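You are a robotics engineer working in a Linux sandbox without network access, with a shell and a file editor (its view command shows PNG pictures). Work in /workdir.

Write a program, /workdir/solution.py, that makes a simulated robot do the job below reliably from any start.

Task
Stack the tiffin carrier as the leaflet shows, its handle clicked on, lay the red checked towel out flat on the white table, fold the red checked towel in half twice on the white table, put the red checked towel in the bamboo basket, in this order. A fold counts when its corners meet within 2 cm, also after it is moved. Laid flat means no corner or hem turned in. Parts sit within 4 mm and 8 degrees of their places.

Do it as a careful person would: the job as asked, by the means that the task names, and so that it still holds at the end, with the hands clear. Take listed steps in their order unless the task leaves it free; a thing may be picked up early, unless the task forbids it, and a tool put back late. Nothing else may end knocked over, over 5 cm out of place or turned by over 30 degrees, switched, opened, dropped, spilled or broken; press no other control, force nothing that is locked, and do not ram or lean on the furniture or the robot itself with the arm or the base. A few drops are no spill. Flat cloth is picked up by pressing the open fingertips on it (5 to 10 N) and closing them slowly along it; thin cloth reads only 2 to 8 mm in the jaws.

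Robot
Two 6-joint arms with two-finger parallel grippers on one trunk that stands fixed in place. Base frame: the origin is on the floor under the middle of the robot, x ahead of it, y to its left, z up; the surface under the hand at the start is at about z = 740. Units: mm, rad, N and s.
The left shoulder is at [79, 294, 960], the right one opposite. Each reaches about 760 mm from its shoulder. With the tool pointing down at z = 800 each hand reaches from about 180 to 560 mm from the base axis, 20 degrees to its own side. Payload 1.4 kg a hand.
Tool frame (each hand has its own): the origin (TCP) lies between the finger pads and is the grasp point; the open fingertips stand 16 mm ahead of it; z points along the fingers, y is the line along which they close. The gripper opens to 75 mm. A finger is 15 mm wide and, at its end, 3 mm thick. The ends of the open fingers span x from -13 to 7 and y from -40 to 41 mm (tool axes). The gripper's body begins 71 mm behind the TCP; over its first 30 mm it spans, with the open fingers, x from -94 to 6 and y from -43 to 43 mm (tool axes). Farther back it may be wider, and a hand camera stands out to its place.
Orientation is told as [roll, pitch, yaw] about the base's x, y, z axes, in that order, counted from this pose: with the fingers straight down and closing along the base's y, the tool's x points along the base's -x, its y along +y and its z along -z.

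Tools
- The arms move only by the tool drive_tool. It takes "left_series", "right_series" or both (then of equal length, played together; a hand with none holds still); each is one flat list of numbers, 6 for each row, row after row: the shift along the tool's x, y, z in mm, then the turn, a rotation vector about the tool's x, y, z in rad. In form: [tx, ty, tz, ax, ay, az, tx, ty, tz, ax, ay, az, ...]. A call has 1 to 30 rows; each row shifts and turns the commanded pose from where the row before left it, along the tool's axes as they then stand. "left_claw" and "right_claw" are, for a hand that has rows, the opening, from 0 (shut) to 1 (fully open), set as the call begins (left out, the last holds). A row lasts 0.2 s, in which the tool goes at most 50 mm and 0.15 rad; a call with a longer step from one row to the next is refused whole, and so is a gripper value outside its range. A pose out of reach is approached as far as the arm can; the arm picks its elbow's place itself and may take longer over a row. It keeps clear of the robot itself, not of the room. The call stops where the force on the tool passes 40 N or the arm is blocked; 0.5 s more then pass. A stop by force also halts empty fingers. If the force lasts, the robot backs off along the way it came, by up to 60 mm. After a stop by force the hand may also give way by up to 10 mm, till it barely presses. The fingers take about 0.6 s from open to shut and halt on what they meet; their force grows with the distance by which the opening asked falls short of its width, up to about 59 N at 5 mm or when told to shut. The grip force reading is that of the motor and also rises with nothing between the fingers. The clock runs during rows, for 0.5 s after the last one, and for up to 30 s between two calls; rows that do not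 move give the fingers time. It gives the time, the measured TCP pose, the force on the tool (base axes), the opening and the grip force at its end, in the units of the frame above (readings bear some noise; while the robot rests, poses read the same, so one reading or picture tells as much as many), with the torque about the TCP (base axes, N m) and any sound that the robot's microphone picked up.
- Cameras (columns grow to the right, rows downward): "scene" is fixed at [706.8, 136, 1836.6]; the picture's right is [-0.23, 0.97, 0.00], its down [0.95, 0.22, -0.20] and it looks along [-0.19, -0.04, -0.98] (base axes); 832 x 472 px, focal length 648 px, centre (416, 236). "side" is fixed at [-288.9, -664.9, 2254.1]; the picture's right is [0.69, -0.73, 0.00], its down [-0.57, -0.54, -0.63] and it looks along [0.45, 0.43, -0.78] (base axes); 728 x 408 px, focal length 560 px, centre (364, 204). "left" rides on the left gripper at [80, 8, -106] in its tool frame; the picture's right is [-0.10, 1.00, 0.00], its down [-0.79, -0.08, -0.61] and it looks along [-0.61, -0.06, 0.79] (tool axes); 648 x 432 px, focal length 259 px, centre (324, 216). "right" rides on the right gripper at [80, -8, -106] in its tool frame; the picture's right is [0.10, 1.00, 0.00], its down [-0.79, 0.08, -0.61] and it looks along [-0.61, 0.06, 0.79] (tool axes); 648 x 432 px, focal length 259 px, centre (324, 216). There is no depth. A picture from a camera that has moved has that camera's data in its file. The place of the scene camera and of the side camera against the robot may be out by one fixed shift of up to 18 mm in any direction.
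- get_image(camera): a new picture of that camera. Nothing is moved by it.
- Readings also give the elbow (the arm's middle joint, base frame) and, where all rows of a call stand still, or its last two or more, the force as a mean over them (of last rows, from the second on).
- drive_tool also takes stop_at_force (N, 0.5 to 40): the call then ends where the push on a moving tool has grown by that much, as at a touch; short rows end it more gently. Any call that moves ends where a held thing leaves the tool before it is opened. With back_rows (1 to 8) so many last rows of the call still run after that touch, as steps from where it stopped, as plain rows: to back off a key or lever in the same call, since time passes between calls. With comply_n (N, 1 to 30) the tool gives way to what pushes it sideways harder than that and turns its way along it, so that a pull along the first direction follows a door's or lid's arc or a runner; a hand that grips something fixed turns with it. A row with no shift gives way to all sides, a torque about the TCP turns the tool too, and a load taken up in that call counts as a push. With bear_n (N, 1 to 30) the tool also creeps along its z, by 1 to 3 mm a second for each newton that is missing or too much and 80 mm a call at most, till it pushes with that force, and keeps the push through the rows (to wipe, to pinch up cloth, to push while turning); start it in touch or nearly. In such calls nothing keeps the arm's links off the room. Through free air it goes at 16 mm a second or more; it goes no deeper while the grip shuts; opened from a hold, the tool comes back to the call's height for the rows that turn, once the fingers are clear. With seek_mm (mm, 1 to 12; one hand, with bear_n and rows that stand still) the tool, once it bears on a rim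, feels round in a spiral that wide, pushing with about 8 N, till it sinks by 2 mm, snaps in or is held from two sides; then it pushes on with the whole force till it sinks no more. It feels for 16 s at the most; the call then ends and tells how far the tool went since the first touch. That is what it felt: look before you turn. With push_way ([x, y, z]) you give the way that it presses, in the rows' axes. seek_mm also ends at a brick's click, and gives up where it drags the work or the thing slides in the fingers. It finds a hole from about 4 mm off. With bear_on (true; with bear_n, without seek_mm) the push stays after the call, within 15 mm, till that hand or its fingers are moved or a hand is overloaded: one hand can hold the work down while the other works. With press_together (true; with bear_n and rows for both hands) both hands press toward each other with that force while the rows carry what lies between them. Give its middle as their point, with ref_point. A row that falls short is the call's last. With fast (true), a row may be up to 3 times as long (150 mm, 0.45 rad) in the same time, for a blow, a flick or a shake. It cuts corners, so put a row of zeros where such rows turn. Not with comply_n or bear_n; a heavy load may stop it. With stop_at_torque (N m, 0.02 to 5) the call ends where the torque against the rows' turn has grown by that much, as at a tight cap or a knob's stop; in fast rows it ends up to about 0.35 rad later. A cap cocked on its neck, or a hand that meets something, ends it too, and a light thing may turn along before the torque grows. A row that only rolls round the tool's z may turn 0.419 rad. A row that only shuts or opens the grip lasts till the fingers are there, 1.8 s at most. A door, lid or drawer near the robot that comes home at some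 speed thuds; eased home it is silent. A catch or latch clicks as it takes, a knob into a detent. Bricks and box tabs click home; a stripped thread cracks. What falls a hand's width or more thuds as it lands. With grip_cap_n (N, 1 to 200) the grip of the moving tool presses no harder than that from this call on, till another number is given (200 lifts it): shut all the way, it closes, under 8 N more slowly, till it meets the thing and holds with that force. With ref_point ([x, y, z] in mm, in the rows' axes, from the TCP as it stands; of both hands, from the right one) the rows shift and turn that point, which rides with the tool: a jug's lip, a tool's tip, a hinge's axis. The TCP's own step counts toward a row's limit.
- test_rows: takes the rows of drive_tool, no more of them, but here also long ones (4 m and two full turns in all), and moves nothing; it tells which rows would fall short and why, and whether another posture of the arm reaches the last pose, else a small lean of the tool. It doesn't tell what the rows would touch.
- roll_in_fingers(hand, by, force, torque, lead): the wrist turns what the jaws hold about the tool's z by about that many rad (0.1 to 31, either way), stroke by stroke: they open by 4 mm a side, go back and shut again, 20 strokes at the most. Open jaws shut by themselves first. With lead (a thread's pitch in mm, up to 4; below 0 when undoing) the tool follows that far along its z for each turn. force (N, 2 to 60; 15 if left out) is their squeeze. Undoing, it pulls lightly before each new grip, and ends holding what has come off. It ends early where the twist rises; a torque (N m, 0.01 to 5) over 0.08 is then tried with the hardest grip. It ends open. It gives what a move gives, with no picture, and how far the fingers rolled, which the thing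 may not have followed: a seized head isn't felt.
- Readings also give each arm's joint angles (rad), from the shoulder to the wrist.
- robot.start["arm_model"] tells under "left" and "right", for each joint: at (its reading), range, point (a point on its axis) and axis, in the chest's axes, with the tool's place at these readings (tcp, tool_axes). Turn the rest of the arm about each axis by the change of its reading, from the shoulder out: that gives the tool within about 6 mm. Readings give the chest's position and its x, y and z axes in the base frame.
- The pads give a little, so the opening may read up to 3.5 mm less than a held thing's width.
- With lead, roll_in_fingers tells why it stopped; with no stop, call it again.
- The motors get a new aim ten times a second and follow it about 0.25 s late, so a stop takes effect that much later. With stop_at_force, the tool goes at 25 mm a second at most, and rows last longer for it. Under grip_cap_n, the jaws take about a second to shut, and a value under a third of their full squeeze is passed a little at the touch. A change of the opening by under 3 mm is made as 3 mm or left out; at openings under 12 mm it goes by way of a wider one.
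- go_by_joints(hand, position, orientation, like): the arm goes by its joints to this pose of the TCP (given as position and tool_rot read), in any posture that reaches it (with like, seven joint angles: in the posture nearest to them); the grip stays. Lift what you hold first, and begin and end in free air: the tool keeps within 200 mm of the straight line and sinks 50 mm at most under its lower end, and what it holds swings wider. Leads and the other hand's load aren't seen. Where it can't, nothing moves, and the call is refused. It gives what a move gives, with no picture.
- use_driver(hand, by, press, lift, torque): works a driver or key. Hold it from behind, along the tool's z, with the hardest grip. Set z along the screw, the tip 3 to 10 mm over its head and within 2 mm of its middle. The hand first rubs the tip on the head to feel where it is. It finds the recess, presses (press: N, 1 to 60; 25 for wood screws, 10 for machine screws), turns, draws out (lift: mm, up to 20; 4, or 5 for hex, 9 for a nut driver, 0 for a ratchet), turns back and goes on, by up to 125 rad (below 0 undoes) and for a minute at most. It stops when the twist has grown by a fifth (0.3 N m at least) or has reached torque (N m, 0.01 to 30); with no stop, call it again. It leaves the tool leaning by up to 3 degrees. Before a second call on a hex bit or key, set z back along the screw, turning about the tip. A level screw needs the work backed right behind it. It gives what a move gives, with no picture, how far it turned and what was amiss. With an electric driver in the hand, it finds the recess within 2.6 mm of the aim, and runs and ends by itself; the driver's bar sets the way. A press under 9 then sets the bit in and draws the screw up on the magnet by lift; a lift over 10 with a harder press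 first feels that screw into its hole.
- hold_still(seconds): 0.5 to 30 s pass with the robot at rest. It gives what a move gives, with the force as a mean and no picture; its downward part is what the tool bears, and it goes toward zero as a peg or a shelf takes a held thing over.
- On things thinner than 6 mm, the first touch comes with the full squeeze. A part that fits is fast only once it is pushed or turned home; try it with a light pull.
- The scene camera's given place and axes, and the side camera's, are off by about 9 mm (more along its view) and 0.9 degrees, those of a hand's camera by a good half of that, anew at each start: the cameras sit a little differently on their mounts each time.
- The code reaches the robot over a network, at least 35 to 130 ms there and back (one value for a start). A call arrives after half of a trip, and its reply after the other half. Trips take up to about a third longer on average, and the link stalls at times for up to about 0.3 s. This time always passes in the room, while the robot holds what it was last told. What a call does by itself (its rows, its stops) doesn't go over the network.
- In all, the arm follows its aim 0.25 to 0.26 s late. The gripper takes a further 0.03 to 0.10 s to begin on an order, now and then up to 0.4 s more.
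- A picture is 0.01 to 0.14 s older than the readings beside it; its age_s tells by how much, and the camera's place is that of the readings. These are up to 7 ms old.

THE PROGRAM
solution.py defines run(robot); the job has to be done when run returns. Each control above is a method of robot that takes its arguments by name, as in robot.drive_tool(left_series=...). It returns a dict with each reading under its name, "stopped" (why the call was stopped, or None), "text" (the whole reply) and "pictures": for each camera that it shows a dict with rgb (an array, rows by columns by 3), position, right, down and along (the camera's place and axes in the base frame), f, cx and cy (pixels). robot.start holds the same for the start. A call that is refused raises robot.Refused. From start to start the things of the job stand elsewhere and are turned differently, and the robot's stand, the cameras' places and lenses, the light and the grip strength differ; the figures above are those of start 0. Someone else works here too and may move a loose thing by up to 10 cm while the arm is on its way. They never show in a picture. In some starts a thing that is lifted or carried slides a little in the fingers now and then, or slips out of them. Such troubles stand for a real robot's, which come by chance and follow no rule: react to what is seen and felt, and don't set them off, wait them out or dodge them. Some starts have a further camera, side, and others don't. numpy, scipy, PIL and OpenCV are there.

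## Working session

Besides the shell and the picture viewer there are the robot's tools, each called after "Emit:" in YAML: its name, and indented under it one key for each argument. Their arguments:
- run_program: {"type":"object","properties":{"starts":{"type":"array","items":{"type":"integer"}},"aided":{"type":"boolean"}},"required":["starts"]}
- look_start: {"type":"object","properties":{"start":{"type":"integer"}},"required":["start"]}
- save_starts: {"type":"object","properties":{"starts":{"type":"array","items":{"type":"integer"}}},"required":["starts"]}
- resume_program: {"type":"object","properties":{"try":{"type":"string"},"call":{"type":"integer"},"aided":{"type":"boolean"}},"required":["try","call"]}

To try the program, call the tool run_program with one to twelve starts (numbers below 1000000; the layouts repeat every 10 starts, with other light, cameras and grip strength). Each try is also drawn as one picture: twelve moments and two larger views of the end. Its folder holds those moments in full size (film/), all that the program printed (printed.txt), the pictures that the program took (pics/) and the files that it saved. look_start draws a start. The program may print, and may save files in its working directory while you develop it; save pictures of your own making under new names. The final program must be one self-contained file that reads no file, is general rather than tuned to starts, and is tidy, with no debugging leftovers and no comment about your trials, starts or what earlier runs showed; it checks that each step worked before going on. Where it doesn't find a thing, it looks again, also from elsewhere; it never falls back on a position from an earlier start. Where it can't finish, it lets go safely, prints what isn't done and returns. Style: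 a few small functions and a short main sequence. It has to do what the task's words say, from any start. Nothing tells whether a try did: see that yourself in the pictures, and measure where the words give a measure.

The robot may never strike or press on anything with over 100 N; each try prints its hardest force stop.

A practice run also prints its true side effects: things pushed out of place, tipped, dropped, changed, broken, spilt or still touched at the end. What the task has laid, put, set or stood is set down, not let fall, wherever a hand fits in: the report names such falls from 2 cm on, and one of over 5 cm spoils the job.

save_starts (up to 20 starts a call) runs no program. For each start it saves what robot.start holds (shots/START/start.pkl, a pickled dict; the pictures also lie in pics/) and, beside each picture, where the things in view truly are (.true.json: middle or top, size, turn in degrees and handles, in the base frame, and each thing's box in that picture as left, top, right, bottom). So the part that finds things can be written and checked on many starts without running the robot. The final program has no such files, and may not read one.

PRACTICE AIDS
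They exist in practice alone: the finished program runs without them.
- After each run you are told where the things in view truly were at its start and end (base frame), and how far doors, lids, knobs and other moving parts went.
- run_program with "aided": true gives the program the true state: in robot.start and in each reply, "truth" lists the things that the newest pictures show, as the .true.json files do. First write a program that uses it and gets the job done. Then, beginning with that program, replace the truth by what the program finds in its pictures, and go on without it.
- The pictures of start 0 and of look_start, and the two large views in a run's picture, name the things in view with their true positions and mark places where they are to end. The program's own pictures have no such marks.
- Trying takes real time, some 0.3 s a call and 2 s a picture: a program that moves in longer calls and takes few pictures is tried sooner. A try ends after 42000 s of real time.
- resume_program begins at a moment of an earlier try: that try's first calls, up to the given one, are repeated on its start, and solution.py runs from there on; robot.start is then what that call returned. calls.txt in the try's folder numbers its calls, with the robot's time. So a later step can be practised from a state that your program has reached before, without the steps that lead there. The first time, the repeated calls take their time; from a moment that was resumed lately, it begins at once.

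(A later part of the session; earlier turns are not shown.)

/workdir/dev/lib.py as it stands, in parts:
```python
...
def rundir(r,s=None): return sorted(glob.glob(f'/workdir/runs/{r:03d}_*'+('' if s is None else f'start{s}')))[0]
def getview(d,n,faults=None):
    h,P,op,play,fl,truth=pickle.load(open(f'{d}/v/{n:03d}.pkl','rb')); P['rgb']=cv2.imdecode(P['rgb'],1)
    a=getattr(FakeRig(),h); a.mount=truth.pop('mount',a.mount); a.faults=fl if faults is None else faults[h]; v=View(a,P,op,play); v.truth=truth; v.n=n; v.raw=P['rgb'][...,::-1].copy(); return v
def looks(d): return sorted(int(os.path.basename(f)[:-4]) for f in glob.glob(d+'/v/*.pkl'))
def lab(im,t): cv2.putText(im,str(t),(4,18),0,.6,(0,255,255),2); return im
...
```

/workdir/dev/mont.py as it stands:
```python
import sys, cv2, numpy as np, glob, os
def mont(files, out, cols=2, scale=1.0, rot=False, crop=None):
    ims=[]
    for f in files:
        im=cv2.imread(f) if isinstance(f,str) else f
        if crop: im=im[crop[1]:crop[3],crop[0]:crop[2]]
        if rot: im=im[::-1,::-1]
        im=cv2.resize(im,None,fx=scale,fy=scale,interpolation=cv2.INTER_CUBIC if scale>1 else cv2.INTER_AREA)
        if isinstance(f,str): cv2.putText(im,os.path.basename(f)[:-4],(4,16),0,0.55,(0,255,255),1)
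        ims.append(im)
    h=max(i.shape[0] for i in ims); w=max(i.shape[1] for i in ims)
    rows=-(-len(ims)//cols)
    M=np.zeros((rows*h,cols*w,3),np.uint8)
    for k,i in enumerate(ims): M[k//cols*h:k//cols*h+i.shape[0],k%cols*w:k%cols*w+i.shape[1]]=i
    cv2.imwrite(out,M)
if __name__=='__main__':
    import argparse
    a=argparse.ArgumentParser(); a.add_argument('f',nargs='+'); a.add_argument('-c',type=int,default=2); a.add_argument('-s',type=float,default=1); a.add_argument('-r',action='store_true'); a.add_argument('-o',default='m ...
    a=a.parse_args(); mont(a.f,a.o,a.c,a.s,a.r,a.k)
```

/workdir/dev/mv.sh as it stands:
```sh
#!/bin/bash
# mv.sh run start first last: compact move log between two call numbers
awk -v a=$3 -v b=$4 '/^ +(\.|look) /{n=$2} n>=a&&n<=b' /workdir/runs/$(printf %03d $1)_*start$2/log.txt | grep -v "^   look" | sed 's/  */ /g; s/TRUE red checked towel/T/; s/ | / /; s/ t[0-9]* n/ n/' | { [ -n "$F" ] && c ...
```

```bash
cd /workdir/dev; for a in "43 318 322" "44 294 295" "45 513 514" "46 308 309" "54 392 393" "49 503 504" "57 460 463" "48 490 494"; do set -- $a; echo == $1; W=75 ./mv.sh 39 $1 $2 $3 | grep "^ \."; done
```

```text
== 43
 . 318 r n4 <528 -137 748 y57 p-4 r-0> op 46.20
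 . 320 r n1 <533 -136 749 y57 p-4 r-1> op 2.30
 . 321 r n4 <533 -135 749 y57 p-5 r-1> op 2.30
== 44
 . 294 l n11 <207 93 1086 y-63 p-24 r3> op 1.60
 . 294 r n11 <206 -166 1086 y64 p-23 r-9> op 3.40
 . 295 l n30 <206 93 922 y-62 p-2 r0> op 1.60
 . 295 r n30 <205 -164 910 y62 p-1 r-0> op 3.40
== 45
 . 513 l n11 <248 95 1086 y-63 p-18 r5> op 2.30
 . 513 r n11 <246 -155 1085 y64 p-16 r-8> op 3.60
 . 514 l n30 <242 99 917 y-62 p-1 r0> op 2.30
 . 514 r n30 <244 -156 913 y62 p-0 r-0> op 3.60
== 46
 . 308 l n10 <190 89 1087 y-62 p-20 r2> op 2.60
 . 308 r n10 <189 -147 1087 y64 p-24 r-6> op 8.20
 . 309 l n29 <189 91 951 y-62 p-5 r0> op 2.40
 . 309 r n29 <191 -148 947 y62 p-6 r-1> op 8.20
== 54
 . 392 l n11 <207 85 1084 y-63 p-21 r3> op 3.10
 . 392 r n11 <205 -155 1085 y64 p-22 r-8> op 4.00
 . 393 l n30 <205 86 969 y-62 p-7 r1> op 3.10
 . 393 r n30 <206 -153 961 y63 p-7 r-2> op 4.00
== 49
 . 503 l n22 <674 34 980 y-94 p-27 r52> op 3.00
 . 503 r n22 <674 -200 983 y85 p-13 r-41> op 2.70
 . 504 l n26 <318 37 774 y-80 p-0 r0> op 3.00
 . 504 r n26 <326 -208 781 y80 p0 r-0> op 2.70
== 57
 . 460 l n4 <471 50 1086 y-80 p-24 r24> op 2.20
 . 460 r n4 <470 -208 1088 y77 p-12 r-22> op 2.10
 . 461 l n11 <265 47 1084 y-76 p-19 r10> op 2.20
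 . 461 r n11 <261 -208 1083 y76 p-13 r-17> op 2.10
 . 462 l n30 <629 47 751 y-79 p-21 r27> op 2.20
 . 462 r n30 <632 -206 757 y75 p-8 r-18> op 2.10
 . 463 l n1 <630 47 753 y-79 p-21 r27> op 20.20
 . 463 r n1 <633 -206 755 y75 p-8 r-18> op 20.20
== 48
 . 490 l n1 <274 397 982 y24 p0 r-0> op 19.50
 . 491 r n4 <494 -131 790 y35 p0 r0> op 0.00
 . 492 r n4 <499 -132 753 y34 p-0 r0> op 0.00
 . 493 r n1 <494 -136 743 y34 p0 r0> op 0.00
 . 494 r n1 <495 -136 746 y34 p0 r0> op 0.00
```

```bash
cd /workdir/dev; W=110 ./mv.sh 39 40 515 522; for a in "40 481 500" "42 647 668" "57 593 613"; do set -- $a; echo == $1; W=110 CAP=2600 ./mv.sh 39 $1 $2 $3; done
```

```text
 . 515 l n1 <527 -2 758 y-92 p-32 r0> op 45.80
 . 516 l n3 <527 -1 746 y-91 p-31 r-0> op 45.80
 . 517 l n4 <526 0 742 y-91 p-31 r-1> op 45.80
 . 519 l n1 <522 0 741 y-91 p-31 r-1> op 34.60
 T ([[363,-77,742],[366,-76,744],[377,-79,741],[363,-69,741]],0.27,756)
 . 520 l n1 <518 0 742 y-91 p-32 r-0> op 22.80
 T ([[366,-77,742],[368,-76,744],[380,-79,741],[365,-68,741]],0.26,758)
 . 521 l n1 <523 -3 746 y-93 p-33 r1> op 11.50
 !! 521 {'stopped': 'stopped in row 1 (left hand): the held thing left the tool; the commanded pose is now the
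 T ([[366,-76,742],[369,-76,744],[380,-79,741],[365,-68,741]],0.26,760)
TROUBLE stopped in row 1 (left hand): the held thing left the tool; the commanded pose is now the measured one
 . 522 l n1 <521 -2 745 y-92 p-33 r1> op 19.60
 T ([[366,-76,742],[368,-76,744],[380,-79,741],[365,-68,741]],0.26,760)
== 40
 . 481 r n4 <504 -43 743 y1 p-13 r0> op 4.30
gather right <505.4 -40.8 761.7 y1.8 p-14.3 r0.0> 72 4.30 482
 . 483 r n3 <503 -43 759 y1 p-13 r-0> op 4.30
 T ([[384,117,741],[383,118,743],[386,-204,742],[393,-206,741]],0.45,787)
 . 484 r n1 <505 -42 762 y1 p-14 r-0> op 16.30
 T ([[383,118,741],[383,118,743],[386,-204,742],[393,-206,741]],0.45,781)
 . 485 r n4 <483 -42 751 y2 p-14 r-0> op 16.30
 T ([[383,118,741],[383,118,743],[386,-204,742],[393,-206,741]],0.45,782)
 . 486 r n1 <484 -42 751 y2 p-14 r-0> op 3.60
 T ([[385,115,741],[385,115,743],[388,-202,742],[394,-204,741]],0.44,783)
walk 3.60 487
 . 488 r n2 <482 -42 767 y1 p-14 r-0> op 3.60
 T ([[387,113,741],[387,114,743],[389,-200,742],[396,-202,741]],0.44,798)
 . 489 r n1 <482 -42 767 y1 p-14 r-0> op 15.60
 T ([[387,113,741],[387,114,743],[389,-200,742],[396,-202,741]],0.44,787)
 . 490 r n5 <462 -41 752 y2 p-14 r-0> op 15.60
 T ([[387,113,741],[387,114,743],[389,-200,742],[396,-202,741]],0.44,786)
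 . 491 r n1 <462 -41 751 y1 p-14 r-0> op 3.40
 T ([[387,113,741],[387,113,743],[390,-197,742],[397,-200,741]],0.43,788)
walk 3.40 492
 . 493 r n2 <461 -41 768 y1 p-14 r0> op 3.40
 T ([[387,109,741],[387,110,743],[391,-193,742],[397,-196,741]],0.42,804)
 . 494 r n1 <461 -40 768 y1 p-14 r0> op 15.40
 T ([[387,110,741],[387,110,743],[391,-193,742],[397,-196,741]],0.42,791)
 . 495 r n5 <443 -43 751 y1 p-14 r0> op 15.40
 . 496 r n1 <442 -43 751 y2 p-14 r-0> op 3.40
 T ([[386,106,741],[386,107,743],[391,-188,742],[396,-193,741]],0.41,792)
walk 3.40 497
 . 498 r n9 <440 -42 919 y2 p-7 r4> op 3.40
 T ([[379,-23,766],[380,-19,772],[367,-61,779],[383,-27,767]],08,951)
 . 499 r n15 <278 -5 920 y88 p-0 r0> op 3.40
 T ([[268,-59,768],[248,-60,776],[316,-67,782],[303,-65,772]],08,952)
 . 500 r n22 <494 2 760 y90 p-5 r-7> op 3.40
 T ([[361,-77,742],[362,-76,744],[375,-79,741],[361,-69,741]],0.22,791)
== 42
 . 647 r n4 <494 -94 742 y-1 p-13 r0> op 6.60
 T ([[378,-258,741],[395,71,741],[391,68,742],[377,-257,745]],0.45,765)
 T ([[379,-258,741],[395,71,741],[390,68,742],[377,-257,745]],0.45,765)
gather right <496.5 -94.0 761.7 y-1.2 p-14.3 r0.0> 72 6.60 648
 . 649 r n3 <495 -95 763 y-1 p-14 r-0> op 6.60
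 T ([[380,-256,741],[399,68,741],[394,65,742],[379,-255,745]],0.45,782)
 . 650 r n1 <495 -95 763 y-1 p-14 r-0> op 15.50
 T ([[380,-256,741],[399,68,741],[394,65,742],[379,-255,745]],0.45,781)
 . 651 r n4 <476 -95 752 y-0 p-14 r-0> op 15.50
 T ([[380,-257,741],[400,72,741],[395,68,742],[379,-257,745]],0.45,776)
 . 652 r n1 <476 -93 751 y-0 p-14 r-0> op 15.50
 T ([[380,-257,741],[400,72,741],[395,68,742],[379,-257,745]],0.45,775)
 . 653 r n1 <475 -94 750 y-1 p-14 r-0> op 7.30
 T ([[389,-255,741],[400,71,741],[396,68,742],[387,-254,745]],0.44,774)
walk 7.30 654
 . 655 r n2 <473 -94 766 y-1 p-14 r-0> op 7.10
 T ([[393,-254,741],[402,70,741],[397,67,742],[392,-253,745]],0.43,789)
 . 656 r n1 <473 -94 766 y-1 p-14 r-0> op 16.20
 T ([[392,-254,741],[402,70,741],[397,67,742],[391,-254,745]],0.43,790)
 . 657 r n5 <457 -91 753 y-1 p-14 r0> op 16.20
 T ([[392,-254,741],[402,70,741],[397,67,742],[391,-254,745]],0.44,785)
 . 658 r n1 <454 -93 749 y-1 p-14 r0> op 16.20
 T ([[392,-254,741],[402,70,741],[397,67,742],[391,-254,745]],0.43,782)
 . 659 r n1 <454 -93 750 y-1 p-14 r-0> op 5.70
 T ([[399,-250,741],[405,65,741],[401,61,742],[399,-251,745]],0.42,781)
walk 5.70 660
 . 661 r n2 <454 -92 769 y-1 p-14 r0> op 5.00
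 T ([[403,-247,741],[409,62,741],[405,58,742],[403,-247,745]],0.41,800)
 . 662 r n1 <454 -93 769 y-1 p-14 r-0> op 16.00
 T ([[403,-247,741],[409,63,741],[405,59,742],[403,-248,745]],0.41,795)
 . 663 r n5 <437 -92 751 y-1 p-14 r0> op 16.00
 T ([[404,-251,741],[410,64,741],[405,61,742],[404,-251,745]],0.41,795)
 . 664 r n1 <437 -92 751 y-1 p-14 r0> op 4.80
 T ([[405,-242,741],[410,53,741],[405,48,742],[405,-245,745]],0.38,794)
walk 4.80 665
 . 666 r n9 <435 -89 916 y1 p-1 r0> op 4.80
 T ([[395,-106,762],[375,-94,765],[372,-79,777],[386,-121,771]],0.1,948)
 . 667 r n14 <274 -56 920 y89 p-0 r-0> op 4.80
 T ([[296,-94,764],[281,-119,768],[264,-126,781],[321,-102,778]],0.1,951)
 . 668 r n22 <490 -47 759 y90 p-1 r-2> op 4.80
 T ([[355,-96,741],[355,-115,744],[363,-119,743],[369,-110,741]],0.21,792)
== 57
 . 593 r n4 <502 -86 744 y-1 p-14 r-0> op 4.50
 T ([[388,-243,741],[402,82,741],[393,79,743],[389,-242,748]],0.45,771)
gather right <504.9 -88.7 761.7 y-1.7 p-14.3 r0.0> 72 4.50 594
 . 595 r n3 <500 -88 762 y-1 p-13 r-0> op 4.50
 T ([[390,-245,741],[403,81,741],[394,78,743],[391,-244,748]],0.45,781)
 . 596 r n1 <502 -87 764 y-1 p-14 r-0> op 15.60
 T ([[390,-246,741],[403,82,741],[394,78,743],[391,-244,748]],0.45,781)
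 . 597 r n5 <487 -90 751 y-1 p-14 r-0> op 15.60
 T ([[385,-248,741],[402,83,741],[393,80,742],[386,-246,748]],0.45,770)
 . 598 r n1 <483 -88 749 y-1 p-14 r0> op 15.60
 T ([[384,-248,741],[401,83,741],[392,81,743],[385,-246,748]],0.45,770)
 . 599 r n1 <482 -88 749 y-1 p-14 r0> op 6.50
 T ([[382,-249,741],[402,82,741],[394,80,742],[383,-247,748]],0.45,771)
walk 6.50 600
 . 601 r n3 <481 -89 767 y-1 p-14 r-0> op 6.40
 T ([[382,-249,741],[402,80,741],[395,78,743],[383,-248,748]],0.45,785)
 . 602 r n1 <481 -89 767 y-1 p-14 r-0> op 16.40
 T ([[382,-249,741],[402,80,741],[395,78,743],[383,-248,748]],0.45,779)
 . 603 r n5 <464 -87 752 y-1 p-14 r0> op 16.40
 T ([[381,-249,741],[402,80,741],[394,79,742],[383,-248,748]],0.44,781)
 . 604 r n1 <462 -88 749 y-1 p-14 r0> op 16.40
 T ([[381,-249,741],[402,80,741],[394,79,742],[382,-248,747]],0.44,778)
 . 605 r n1 <461 -86 749 y-1 p-14 r0> op 4.20
 T ([[381,-250,741],[405,75,741],[399,72,743],[382,-249,748]],0.43,781)
walk 4.20 606
 . 607 r n3 <460 -87 767 y-1 p-14 r-0> op 4.20
 T ([[382,-250,741],[406,74,741],[400,70,743],[383,-249,748]],0.43,798)
 . 608 r n1 <461 -87 767 y-1 p-14 r-0> op 16.10
 T ([[381,-250,741],[406,74,741],[400,71,743],[382,-249,748]],0.44,789)
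 . 609 r n5 <445 -86 752 y-2 p-14 r0> op 16.10
 T ([[381,-250,741],[405,74,741],[398,72,743],[382,-249,747]],0.43,791)
 . 610 r n1 <442 -87 750 y-1 p-14 r-0> op 16.10
 T ([[381,-250,741],[405,74,741],[398,72,743],[382,-249,747]],0.43,790)
 . 611 r n1 <442 -87 750 y-1 p-14 r-0> op 3.80
 T ([[381,-251,741],[407,72,741],[402,67,743],[382,-249,748]],0.42,792)
walk 3.80 612
 . 613 r n9 <441 -85 917 y-1 p-2 r1> op 3.60
 T ([[394,-138,741],[419,-67,750],[413,-44,764],[386,-135,748]],0.12,952)
```

```bash
cd /workdir/dev; cat > t51.py <<'E'
from lib import *
ims=[]
for a in sys.argv[1:]:
    r,s=a.split(':'); d=rundir(int(r),s); L=open(d+'/log.txt').read().split('STEP fold_again')[-1].split('STEP')[0]
    N=[int(l.split()[1]) for l in L.split('\n') if l.startswith('   look')]
    for n in N[:5]: ims.append(lab(cv2.resize(getview(d,n).raw[0:300,104:544],None,fx=.6,fy=.6,interpolation=cv2.INTER_AREA),n))
    n=N[5]; ims.append(lab(getview(d,n).raw[0:180,192:456].copy(),n))
mont(ims,'/workdir/my/a.png',6,1)
E
python3 t51.py 39:40 39:42 39:57
```

```text
(no output)
```

View /workdir/my/a.png

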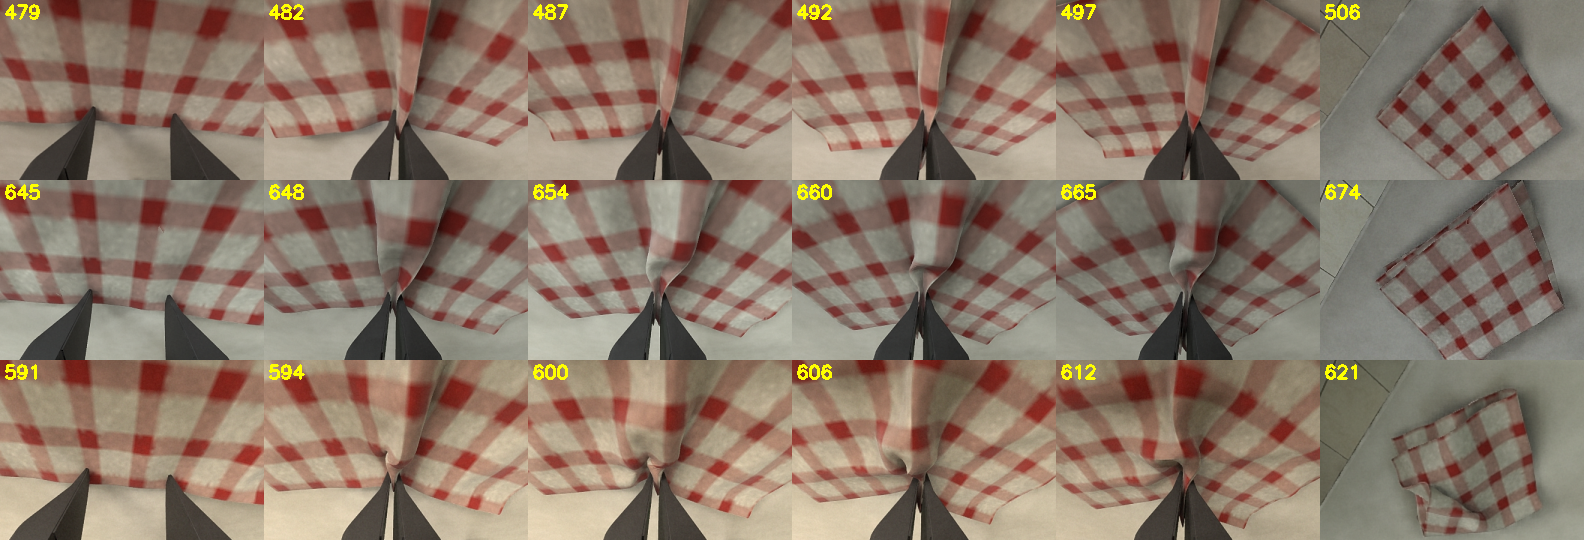

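```bash
cd /workdir/dev; grep -h "TRUE red" ../runs/034_*start29/log.txt | head -2 | cut -c1-140; cat > t52.py <<'E'
from lib import *
ims=[]
for r,s in ((39,40),(37,35),(39,42),(39,57)):
    d=rundir(r,s); L=open(d+'/log.txt').read().split('STEP fold_once')[-1].split('STEP')[0]
    N=[int(l.split()[-1]) for l in L.split('\n') if l.startswith('gather')]
    for n in N[-2:]: ims.append(lab(getview(d,n).raw[0:240,194:454].copy(),'%d/%d'%(s,n)))
d=rundir(34,29); N=looks(d); print(N)
for n in N[:10]: ims.append(lab(getview(d,n).raw[0:240,194:454].copy(),n))
mont(ims,'/workdir/my/a.png',6,1)
E
python3 t52.py
```

```text
      TRUE red checked towel ([[355,85,743],[350,78,744],[354,-250,746],[351,-249,748]],0.5,763)
      TRUE red checked towel ([[385,78,743],[378,73,744],[384,-243,746],[381,-243,748]],0.45,765)
[527, 532, 537, 542, 544, 546, 548, 551, 553]
```

View /workdir/my/a.png

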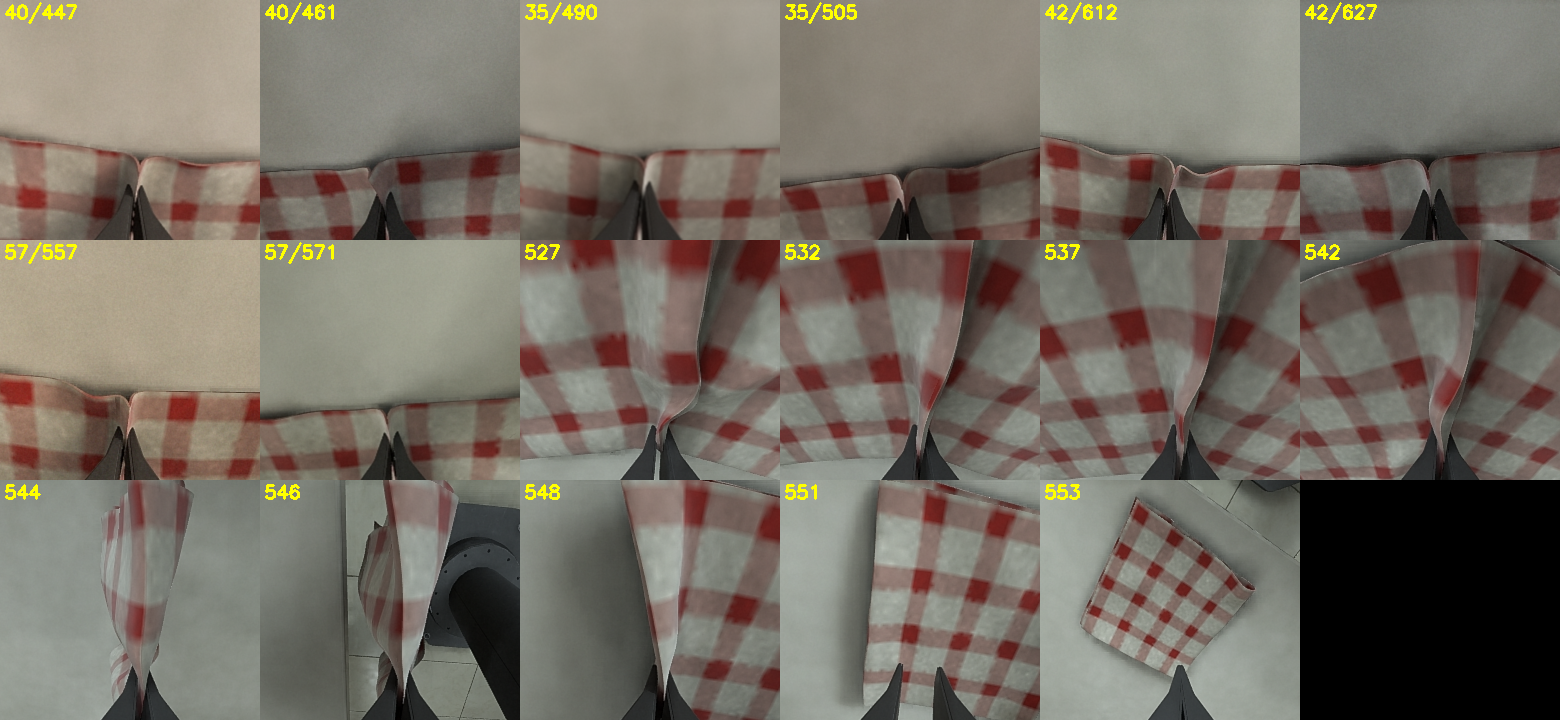

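```bash
cd /workdir; ls; ls src dev; wc -l src/*.py
```

```text
dev
my
pics
runs
shots
solution.py
src
start0
dev:
base0.py
base1.py
build.sh
cal1.py
cal2.py
cal3.py
cal4.py
debug.py
dry.py
e1.py
e2.py
e3.py
ed.py
lg.sh
lib.py
lk.sh
mont.py
mv.sh
resume.py
sh2.py
show.py
t1.py
t10.py
t11.py
t12.py
t13.py
t14.py
t15.py
t16.py
t17.py
t18.py
t19.py
t2.py
t20.py
t21.py
t22.py
t23.py
t3.py
t30.py
t31.py
t32.py
t33.py
t34.py
t35.py
t36.py
t37.py
t38.py
t39.py
t4.py
t40.py
t41.py
t42.py
t5.py
t50.py
t51.py
t52.py
t6.py
t7.py
t8.py
t9.py
tips.py
tl.sh
top.py
tops.py
vw.py
x1.py
x10.py
x11.py
x12.py
x13.py
x14.py
x15.py
x16.py
x17.py
x18.py
x2.py
x20.py
x21.py
x3.py
x4.py
x5.py
x6.py
x7.py
x8.py
x9.py
zoom.py

src:
10_geometry.py
20_model.py
30_view.py
40_arm.py
50_parts.py
60_tiffin.py
70_cloth.py
80_towel.py
90_main.py
   90 src/10_geometry.py
  107 src/20_model.py
  242 src/30_view.py
  183 src/40_arm.py
  305 src/50_parts.py
  375 src/60_tiffin.py
  268 src/70_cloth.py
  294 src/80_towel.py
   71 src/90_main.py
 1935 total
```

```bash
cd /workdir; cat src/70_cloth.py
```

```text
# ---------------------------------------------------------------- seeing the towel

CELL = 1.5      # the size of a cell in maps of the table

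# A place on the towel's outline, the inward normals of the one or two hems there, and how surely it is a flat corner.
Spot = collections.namedtuple("Spot", "place normals quality")

# A rectangle with its axes (ahead, to the left), how far the outline strays from it, and the outline's
# corners: near left, near right, far left, far right.
Box = collections.namedtuple("Box", "middle axes sizes stray corners")


def heading(angle):
    return np.array([np.cos(angle), np.sin(angle)])


def left_of(vector):
    return vector @ np.array([[0, 1], [-1, 0]])


def redness(view):
    """How red each pixel is; wood and bamboo do not count."""
    red, green, blue = np.moveaxis(np.log(cv2.GaussianBlur(view.rgb, (0, 0), 0.9) + 0.05), -1, 0)
    return red - green - 1.5 * np.maximum(green - blue - 0.1, 0)


def table_map(views, layer, points):
    """A layer of several pictures laid out over the table, each cell from the nearest camera that sees it."""
    weights = np.array([view.sees(points) / norm(points - view.eye, axis=-1) for view in views])
    values = np.array([view.sample(layer(view), points) for view in views])
    seen = weights.max(0) > 0
    return np.take_along_axis(values, weights.argmax(0)[None], 0)[0] * seen, seen


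class Outline:
    """The towel's outline on the table as some views show it; its points run anticlockwise, 2 mm apart."""

    def __init__(self, views, height=2.0):
        self.origin = np.array([180.0, np.clip(views[0].eye[1], -100, 300) - 500])
        cells = grid(np.arange(0, 620, CELL), np.arange(0, 1000, CELL), TABLE + height) + np.r_[self.origin, 0]
        red, seen = table_map(views, redness, cells)
        self.red = cv2.morphologyEx(np.maximum(red, 0), cv2.MORPH_TOPHAT, disk(35))
        _, labels = cv2.connectedComponents((self.red > 0.05).astype(np.uint8))
        mask = np.isin(labels, labels[cv2.erode(self.red, disk(5)) > 0.14]).astype(np.uint8)
        contours = cv2.findContours(cv2.morphologyEx(mask, cv2.MORPH_CLOSE, disk(31)), cv2.RETR_EXTERNAL, cv2.CHAIN_APPROX_NONE)[0]
        if max(map(cv2.contourArea, contours), default=0) < 1000:
            raise Trouble("the towel is not in sight")
        points = gaussian_filter1d(max(contours, key=cv2.contourArea)[:, 0, ::-1] * CELL + self.origin, 1, axis=0, mode="wrap")
        lengths = np.cumsum(norm(points - np.roll(points, 1, 0), axis=1))
        self.points = points[np.searchsorted(lengths, np.arange(0, lengths[-1], 2))]
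        self.cut_off = self.at(cv2.erode(seen.astype(np.float32), disk(25)), self.points) < 0.5

    def at(self, layer, places):
        return map_coordinates(layer, np.moveaxis((places - self.origin) / CELL, -1, 0), order=1)

    def stretch(self, first, last):
        return self.points[np.arange(first, last) % len(self.points)]

    def corner(self, index):
        """The corner that the outline makes at a point. A true one is square, has a red hem on both legs, and checks in line with them."""
        legs = self.stretch(index - 22, index - 2), self.stretch(index + 3, index + 23)
        normals = np.array([left_of(unit(leg[10:].mean(0) - leg[:10].mean(0))) for leg in legs])
        inward = bearing(normals.sum(0))
        square = np.array([heading(inward - np.pi / 4), heading(inward + np.pi / 4)])
        if abs(normals[0] @ normals[1]) > 0.4:
            return Spot(self.points[index], square, 0.0)
        place = np.linalg.solve(normals, [leg.mean(0) @ normal + 1 for leg, normal in zip(legs, normals)])
        hem = min(np.percentile(np.max([self.at(self.red, leg + d * normal) for d in (0, 1.5, 3)], 0), 15) for leg, normal in zip(legs, normals))
        checks = np.sqrt(self.at(self.red, place + grid(np.arange(4, 46, 2), np.arange(4, 46, 2), 0)[..., :2] @ inv(normals).T) + 0.1)
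        stray = checks - checks.mean(0) - checks.mean(1)[:, None] + checks.mean()
        return Spot(place, square, min(hem / 0.05, 1) * max(1 - 2 * stray.var() / checks.var(), 0.05))

    def corners(self):
        """All sharp places of the outline, the best first."""
        before, after = (unit(np.roll(self.points, by, 0) - self.points) for by in (18, -18))
        sharpness = np.where((left_of(after) * before).sum(1) > 0, (before * after).sum(1), -1)
        peaks = (sharpness == maximum_filter1d(sharpness, 31, mode="wrap")) & (sharpness > -0.6) & ~self.cut_off
        return sorted(map(self.corner, np.flatnonzero(peaks)), key=lambda spot: -spot.quality)

    def index(self, place):
        return norm(self.points - place, axis=1).argmin()

    def box(self):
        """The rectangle that the outline runs along."""
        ways = bearing((np.roll(self.points, -8, 0) - np.roll(self.points, 8, 0)).T)
        yaw = np.angle(np.exp(4j * ways).sum()) / 4
        axes = np.array([heading(yaw), left_of(heading(yaw))])
        local, sides = self.points @ axes.T, np.round((ways - yaw) / (np.pi / 2)) % 4
        low, high = np.array([[np.median(local[sides == side, axis]) for axis, side in enumerate(pair)] for pair in ((3, 0), (1, 2))])
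        middle, sizes = (low + high) / 2, high - low
        corners = [self.corner((local @ way).argmax()) for way in ((-1, 1), (-1, -1), (1, 1), (1, -1))]
        return Box(middle @ axes, axes, sizes, abs((abs(local - middle) - sizes / 2).max(1)).max(), corners)


def look_at(scene, arm, place, distance=340):
    """A view from above that has a place in the middle of what the fingers leave free."""
    sight = shift(-arm.mount[:3, 3] - distance * np.array([-0.27, 0, 0.96]))
    poses = [arm.leaning(np.r_[place, TABLE], lean) @ sight for lean in np.arange(-0.25, 0.9, 0.05)]
    travel(arm, next(filter(arm.comfortable, poses), poses[-1]), scene.around(arm), claw=0)
    return arm.look()


def see_towel(scene, arm, place, looks=6, distance=340, height=2.0):
    """Look down at a place, and then wherever the towel goes on beyond what has been seen."""
    views = []
    for _ in range(looks):
        views.append(look_at(scene, arm, place, distance))
        outline = Outline(views, height)
        unseen = outline.points[outline.cut_off]
        if not len(unseen):
            break
        place = unseen[norm(unseen - unseen.mean(0), axis=1).argmin()]
    note('towel' if distance > 300 else 'close', ','.join(str(view.n) for view in views), *[(spot.place, spot.quality) for spot in outline.corners()])
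    return outline


# ---------------------------------------------------------------- handling cloth

PINCH = 46.0        # how far apart the fingertips are put on the cloth


def fingertips(arm):
    return apply(arm.pose, TIP)[:2]


def touching(place, height, yaw, lean):
    """The pose with both fingertips at a height over the table, closing across the direction `yaw`."""
    return standing(place, yaw, TABLE + height) @ turn("y", -lean) @ DOWN @ shift(-TIP)


def pinching(scene, arm, spot, ridge=None, width=PINCH):
    """The best pose with both open fingertips on the cloth at a spot, or None. The camera looks along the ridge that they will raise."""
    away, obstacles = bearing(spot.place - arm.base[:2]), scene.obstacles()
    wanted = wrapped(bearing(left_of(spot.normals.sum(0))) + arm.side, np.pi) - arm.side if ridge is None else bearing(ridge)
    options = itertools.product(np.arange(-2.4, 2.41, 0.1), np.arange(0, 0.81, 0.08))
    for off, lean in sorted(options, key=lambda option: abs(option[0]) + option[1] / 3):
        across = left_of(heading(wanted + off))
        place = spot.place + ((width - 6) / 4 + width / 2 * np.maximum(abs(spot.normals @ across), 0.3)) @ spot.normals
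        pose = touching(place, 3, wanted + off, lean)
        if (abs(wanted + off - away) < 2 and scene.depth(place) > width / 2 * abs(across[0]) + 4
                and arm.comfortable(pose) and arm.clearance(pose, obstacles) > 12):
            return pose
    return None


def look_closer(scene, arm, spot):
    """The spot as the hand's own camera sees it from nearby."""
    outline = see_towel(scene, arm, spot.place + 15 * spot.normals.sum(0), looks=1, distance=240)
    for corner in outline.corners():
        if len(spot.normals) == 2 and corner.quality > 0.4 and norm(corner.place - spot.place) < 40:
            return corner
    place = outline.points[outline.index(spot.place - 20 * spot.normals.sum(0) * (len(spot.normals) - 1))]
    if norm(place - spot.place) > 45:
        raise Trouble("the towel is not where it was")
    return Spot(place, spot.normals, 0.0)


def gather(scene, arm, pose, width, force=7.5, firm_side=0):
    """Press the open fingertips on the cloth just under a pose and close them along it.

    With `firm_side`, the finger on that side of the tool stays where it is and the other one comes to it.
    """
    travel(arm, arm.eased(raised(pose, 47)), scene.around(arm), claw=width)
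    arm.move(raised(pose, 11), pace=20, within=4)
    arm.move(pose, pace=5, within=2)
    step = arm.winding(arm.angles, force / 4)
    arm.rig.play({arm: [step] * 4})
    arm.look()  # DEBUG
    scene.holding.append(arm)
    for opening in np.linspace(width, 0, 5 if firm_side else 2)[1:]:
        arm.rig.play({arm: [np.array([0, firm_side * width / 8, 0, 0, 0, 0])]}, opening)
    arm.rig.play({arm: [-step] * 4})
    note('gather', arm.name, pose, width, arm.opening, arm.look().n)


def pinch(scene, arm, spot, ridge=None):
    """Take hold of the towel at a spot of its outline."""
    for width in PINCH + np.array([0, 5, 11, 18]):
        spot = look_closer(scene, arm, spot)
        pose = pinching(scene, arm, spot, ridge, width)
        if pose is None:
            raise Trouble(f"the towel is out of the {arm.name} hand's reach")
        gather(scene, arm, pose, width)
        if arm.opening > 0.6:
            return
        let_lie(scene, [arm])
    raise Trouble("the fingers do not catch the towel")


def carrying(arm, place, height, yaw=0.0):
    """A pose with the fingertips at a height over a place."""
    return arm.easy(np.r_[place, TABLE + height], np.clip(yaw - bearing(place - arm.base[:2]), -1.8, 1.8)) @ shift(-TIP)


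def lifted(scene, height):
    return {arm: carrying(arm, fingertips(arm), height, arm.angles[[0, 5]].sum()) for arm in scene.holding}


def span(scene):
    return norm(np.subtract(*map(fingertips, scene.rig.arms)))


def abreast(scene, apart, yaw, depth, height):
    """Both hands side by side at a depth on the table."""
    middle = min(0, 140 - apart / 2)
    return {arm: carrying(arm, scene.spot(depth, middle + arm.side * apart / 2), height, -arm.side * yaw) for arm in scene.rig.arms}


def carry(scene, stations, pace=25.0, still=0):
    """Lead the hands that hold the towel, in step, through stations that each give a pose for every hand."""
    paths = {arm: [arm.pose] for arm in stations[0]}
    for station in stations:
        count = max(len(arm.line(paths[arm][-1], pose, pace)) for arm, pose in station.items())
        for arm, pose in station.items():
            paths[arm] += map(arm.eased, arm.line(paths[arm][-1], pose, pace, count))
    for arm, path in paths.items():
        if not is_free(arm, path[1:], scene.obstacles(), 2):
            raise Trouble(f"the {arm.name} hand finds no free way")
    scene.rig.drive({arm: path[1:] for arm, path in paths.items()}, still=still)
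    if any(arm.opening < 0.4 for arm in scene.holding):
        raise Trouble("the towel has slipped out")
    if any(norm((arm.pose - path[-1])[:3, 3]) > 45 for arm, path in paths.items()):
        raise Trouble("a hand has not got to its place")


def lay_over_edge(scene, station, hang, depth, height):
    """Lower the hanging towel before the table's near edge and draw it onto the table; the edge combs it straight.

    `station` gives the hands' poses for a depth on the table and a height.
    """
    before = max(-30 - hang / 12, 190 - scene.edge[0, 3])
    carry(scene, [station(before, hang)], still=2)
    way = (before, hang / 2), (0.2 * depth, 0.3 * hang), (depth - 55, height + 14), (depth, height)
    carry(scene, [station(*place) for place in way], pace=12 + hang / 40)


def let_lie(scene, arms):
    """Open the hands and lift them well clear of the cloth."""
    scene.rig.drive({arm: [] for arm in arms}, 20, 1)
    scene.holding = [arm for arm in scene.holding if arm not in arms]
    paths = {arm: [arm.pose] for arm in arms}
    for arm, path in paths.items():
        for _ in range(2):
            path += arm.line(path[-1], arm.eased(raised(path[-1], 55 * (path[-1][2, 3] < TABLE + 150))), count=3)
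    scene.rig.drive({arm: path[1:] for arm, path in paths.items()})


def stroke(scene, arm, box, ahead):
    """Pass the shut fingers out over the corner on the hand's side, just above the cloth, so that what stands up is laid over."""
    park(scene.rig.other(arm))
    outward = np.array([ahead, arm.side])
    way = [carrying(arm, box.middle + (outward * (box.sizes / 2 + beyond)) @ box.axes, 7, -0.6 * arm.side) for beyond in np.linspace(-65, 15, 9)]
    way = list(itertools.takewhile(lambda pose: arm.clearance(pose, scene.around(arm)) > 13, way))
    if way:
        travel(arm, arm.eased(raised(way[0], 45)), scene.around(arm), claw=0)
        arm.move(way[0], pace=12, within=2.5)
        arm.run(arm.through([*way, arm.eased(raised(way[-1], 60))], 15))


def drag(scene, starts, ends):
    """Press the shut fingers of both hands on the cloth and slide it along the table."""
    def station(places, height):
        return {arm: carrying(arm, place, height, -1.3 * arm.side) for arm, place in zip(scene.rig.arms, places)}

    for arm in scene.rig.arms:
        travel(arm, station(starts, 50)[arm], scene.around(arm), claw=0)
        arm.move(station(starts, 8)[arm], pace=15, within=3)
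    carry(scene, [station(starts, -7), station(ends, -7), station(ends, 60)], pace=10)
```

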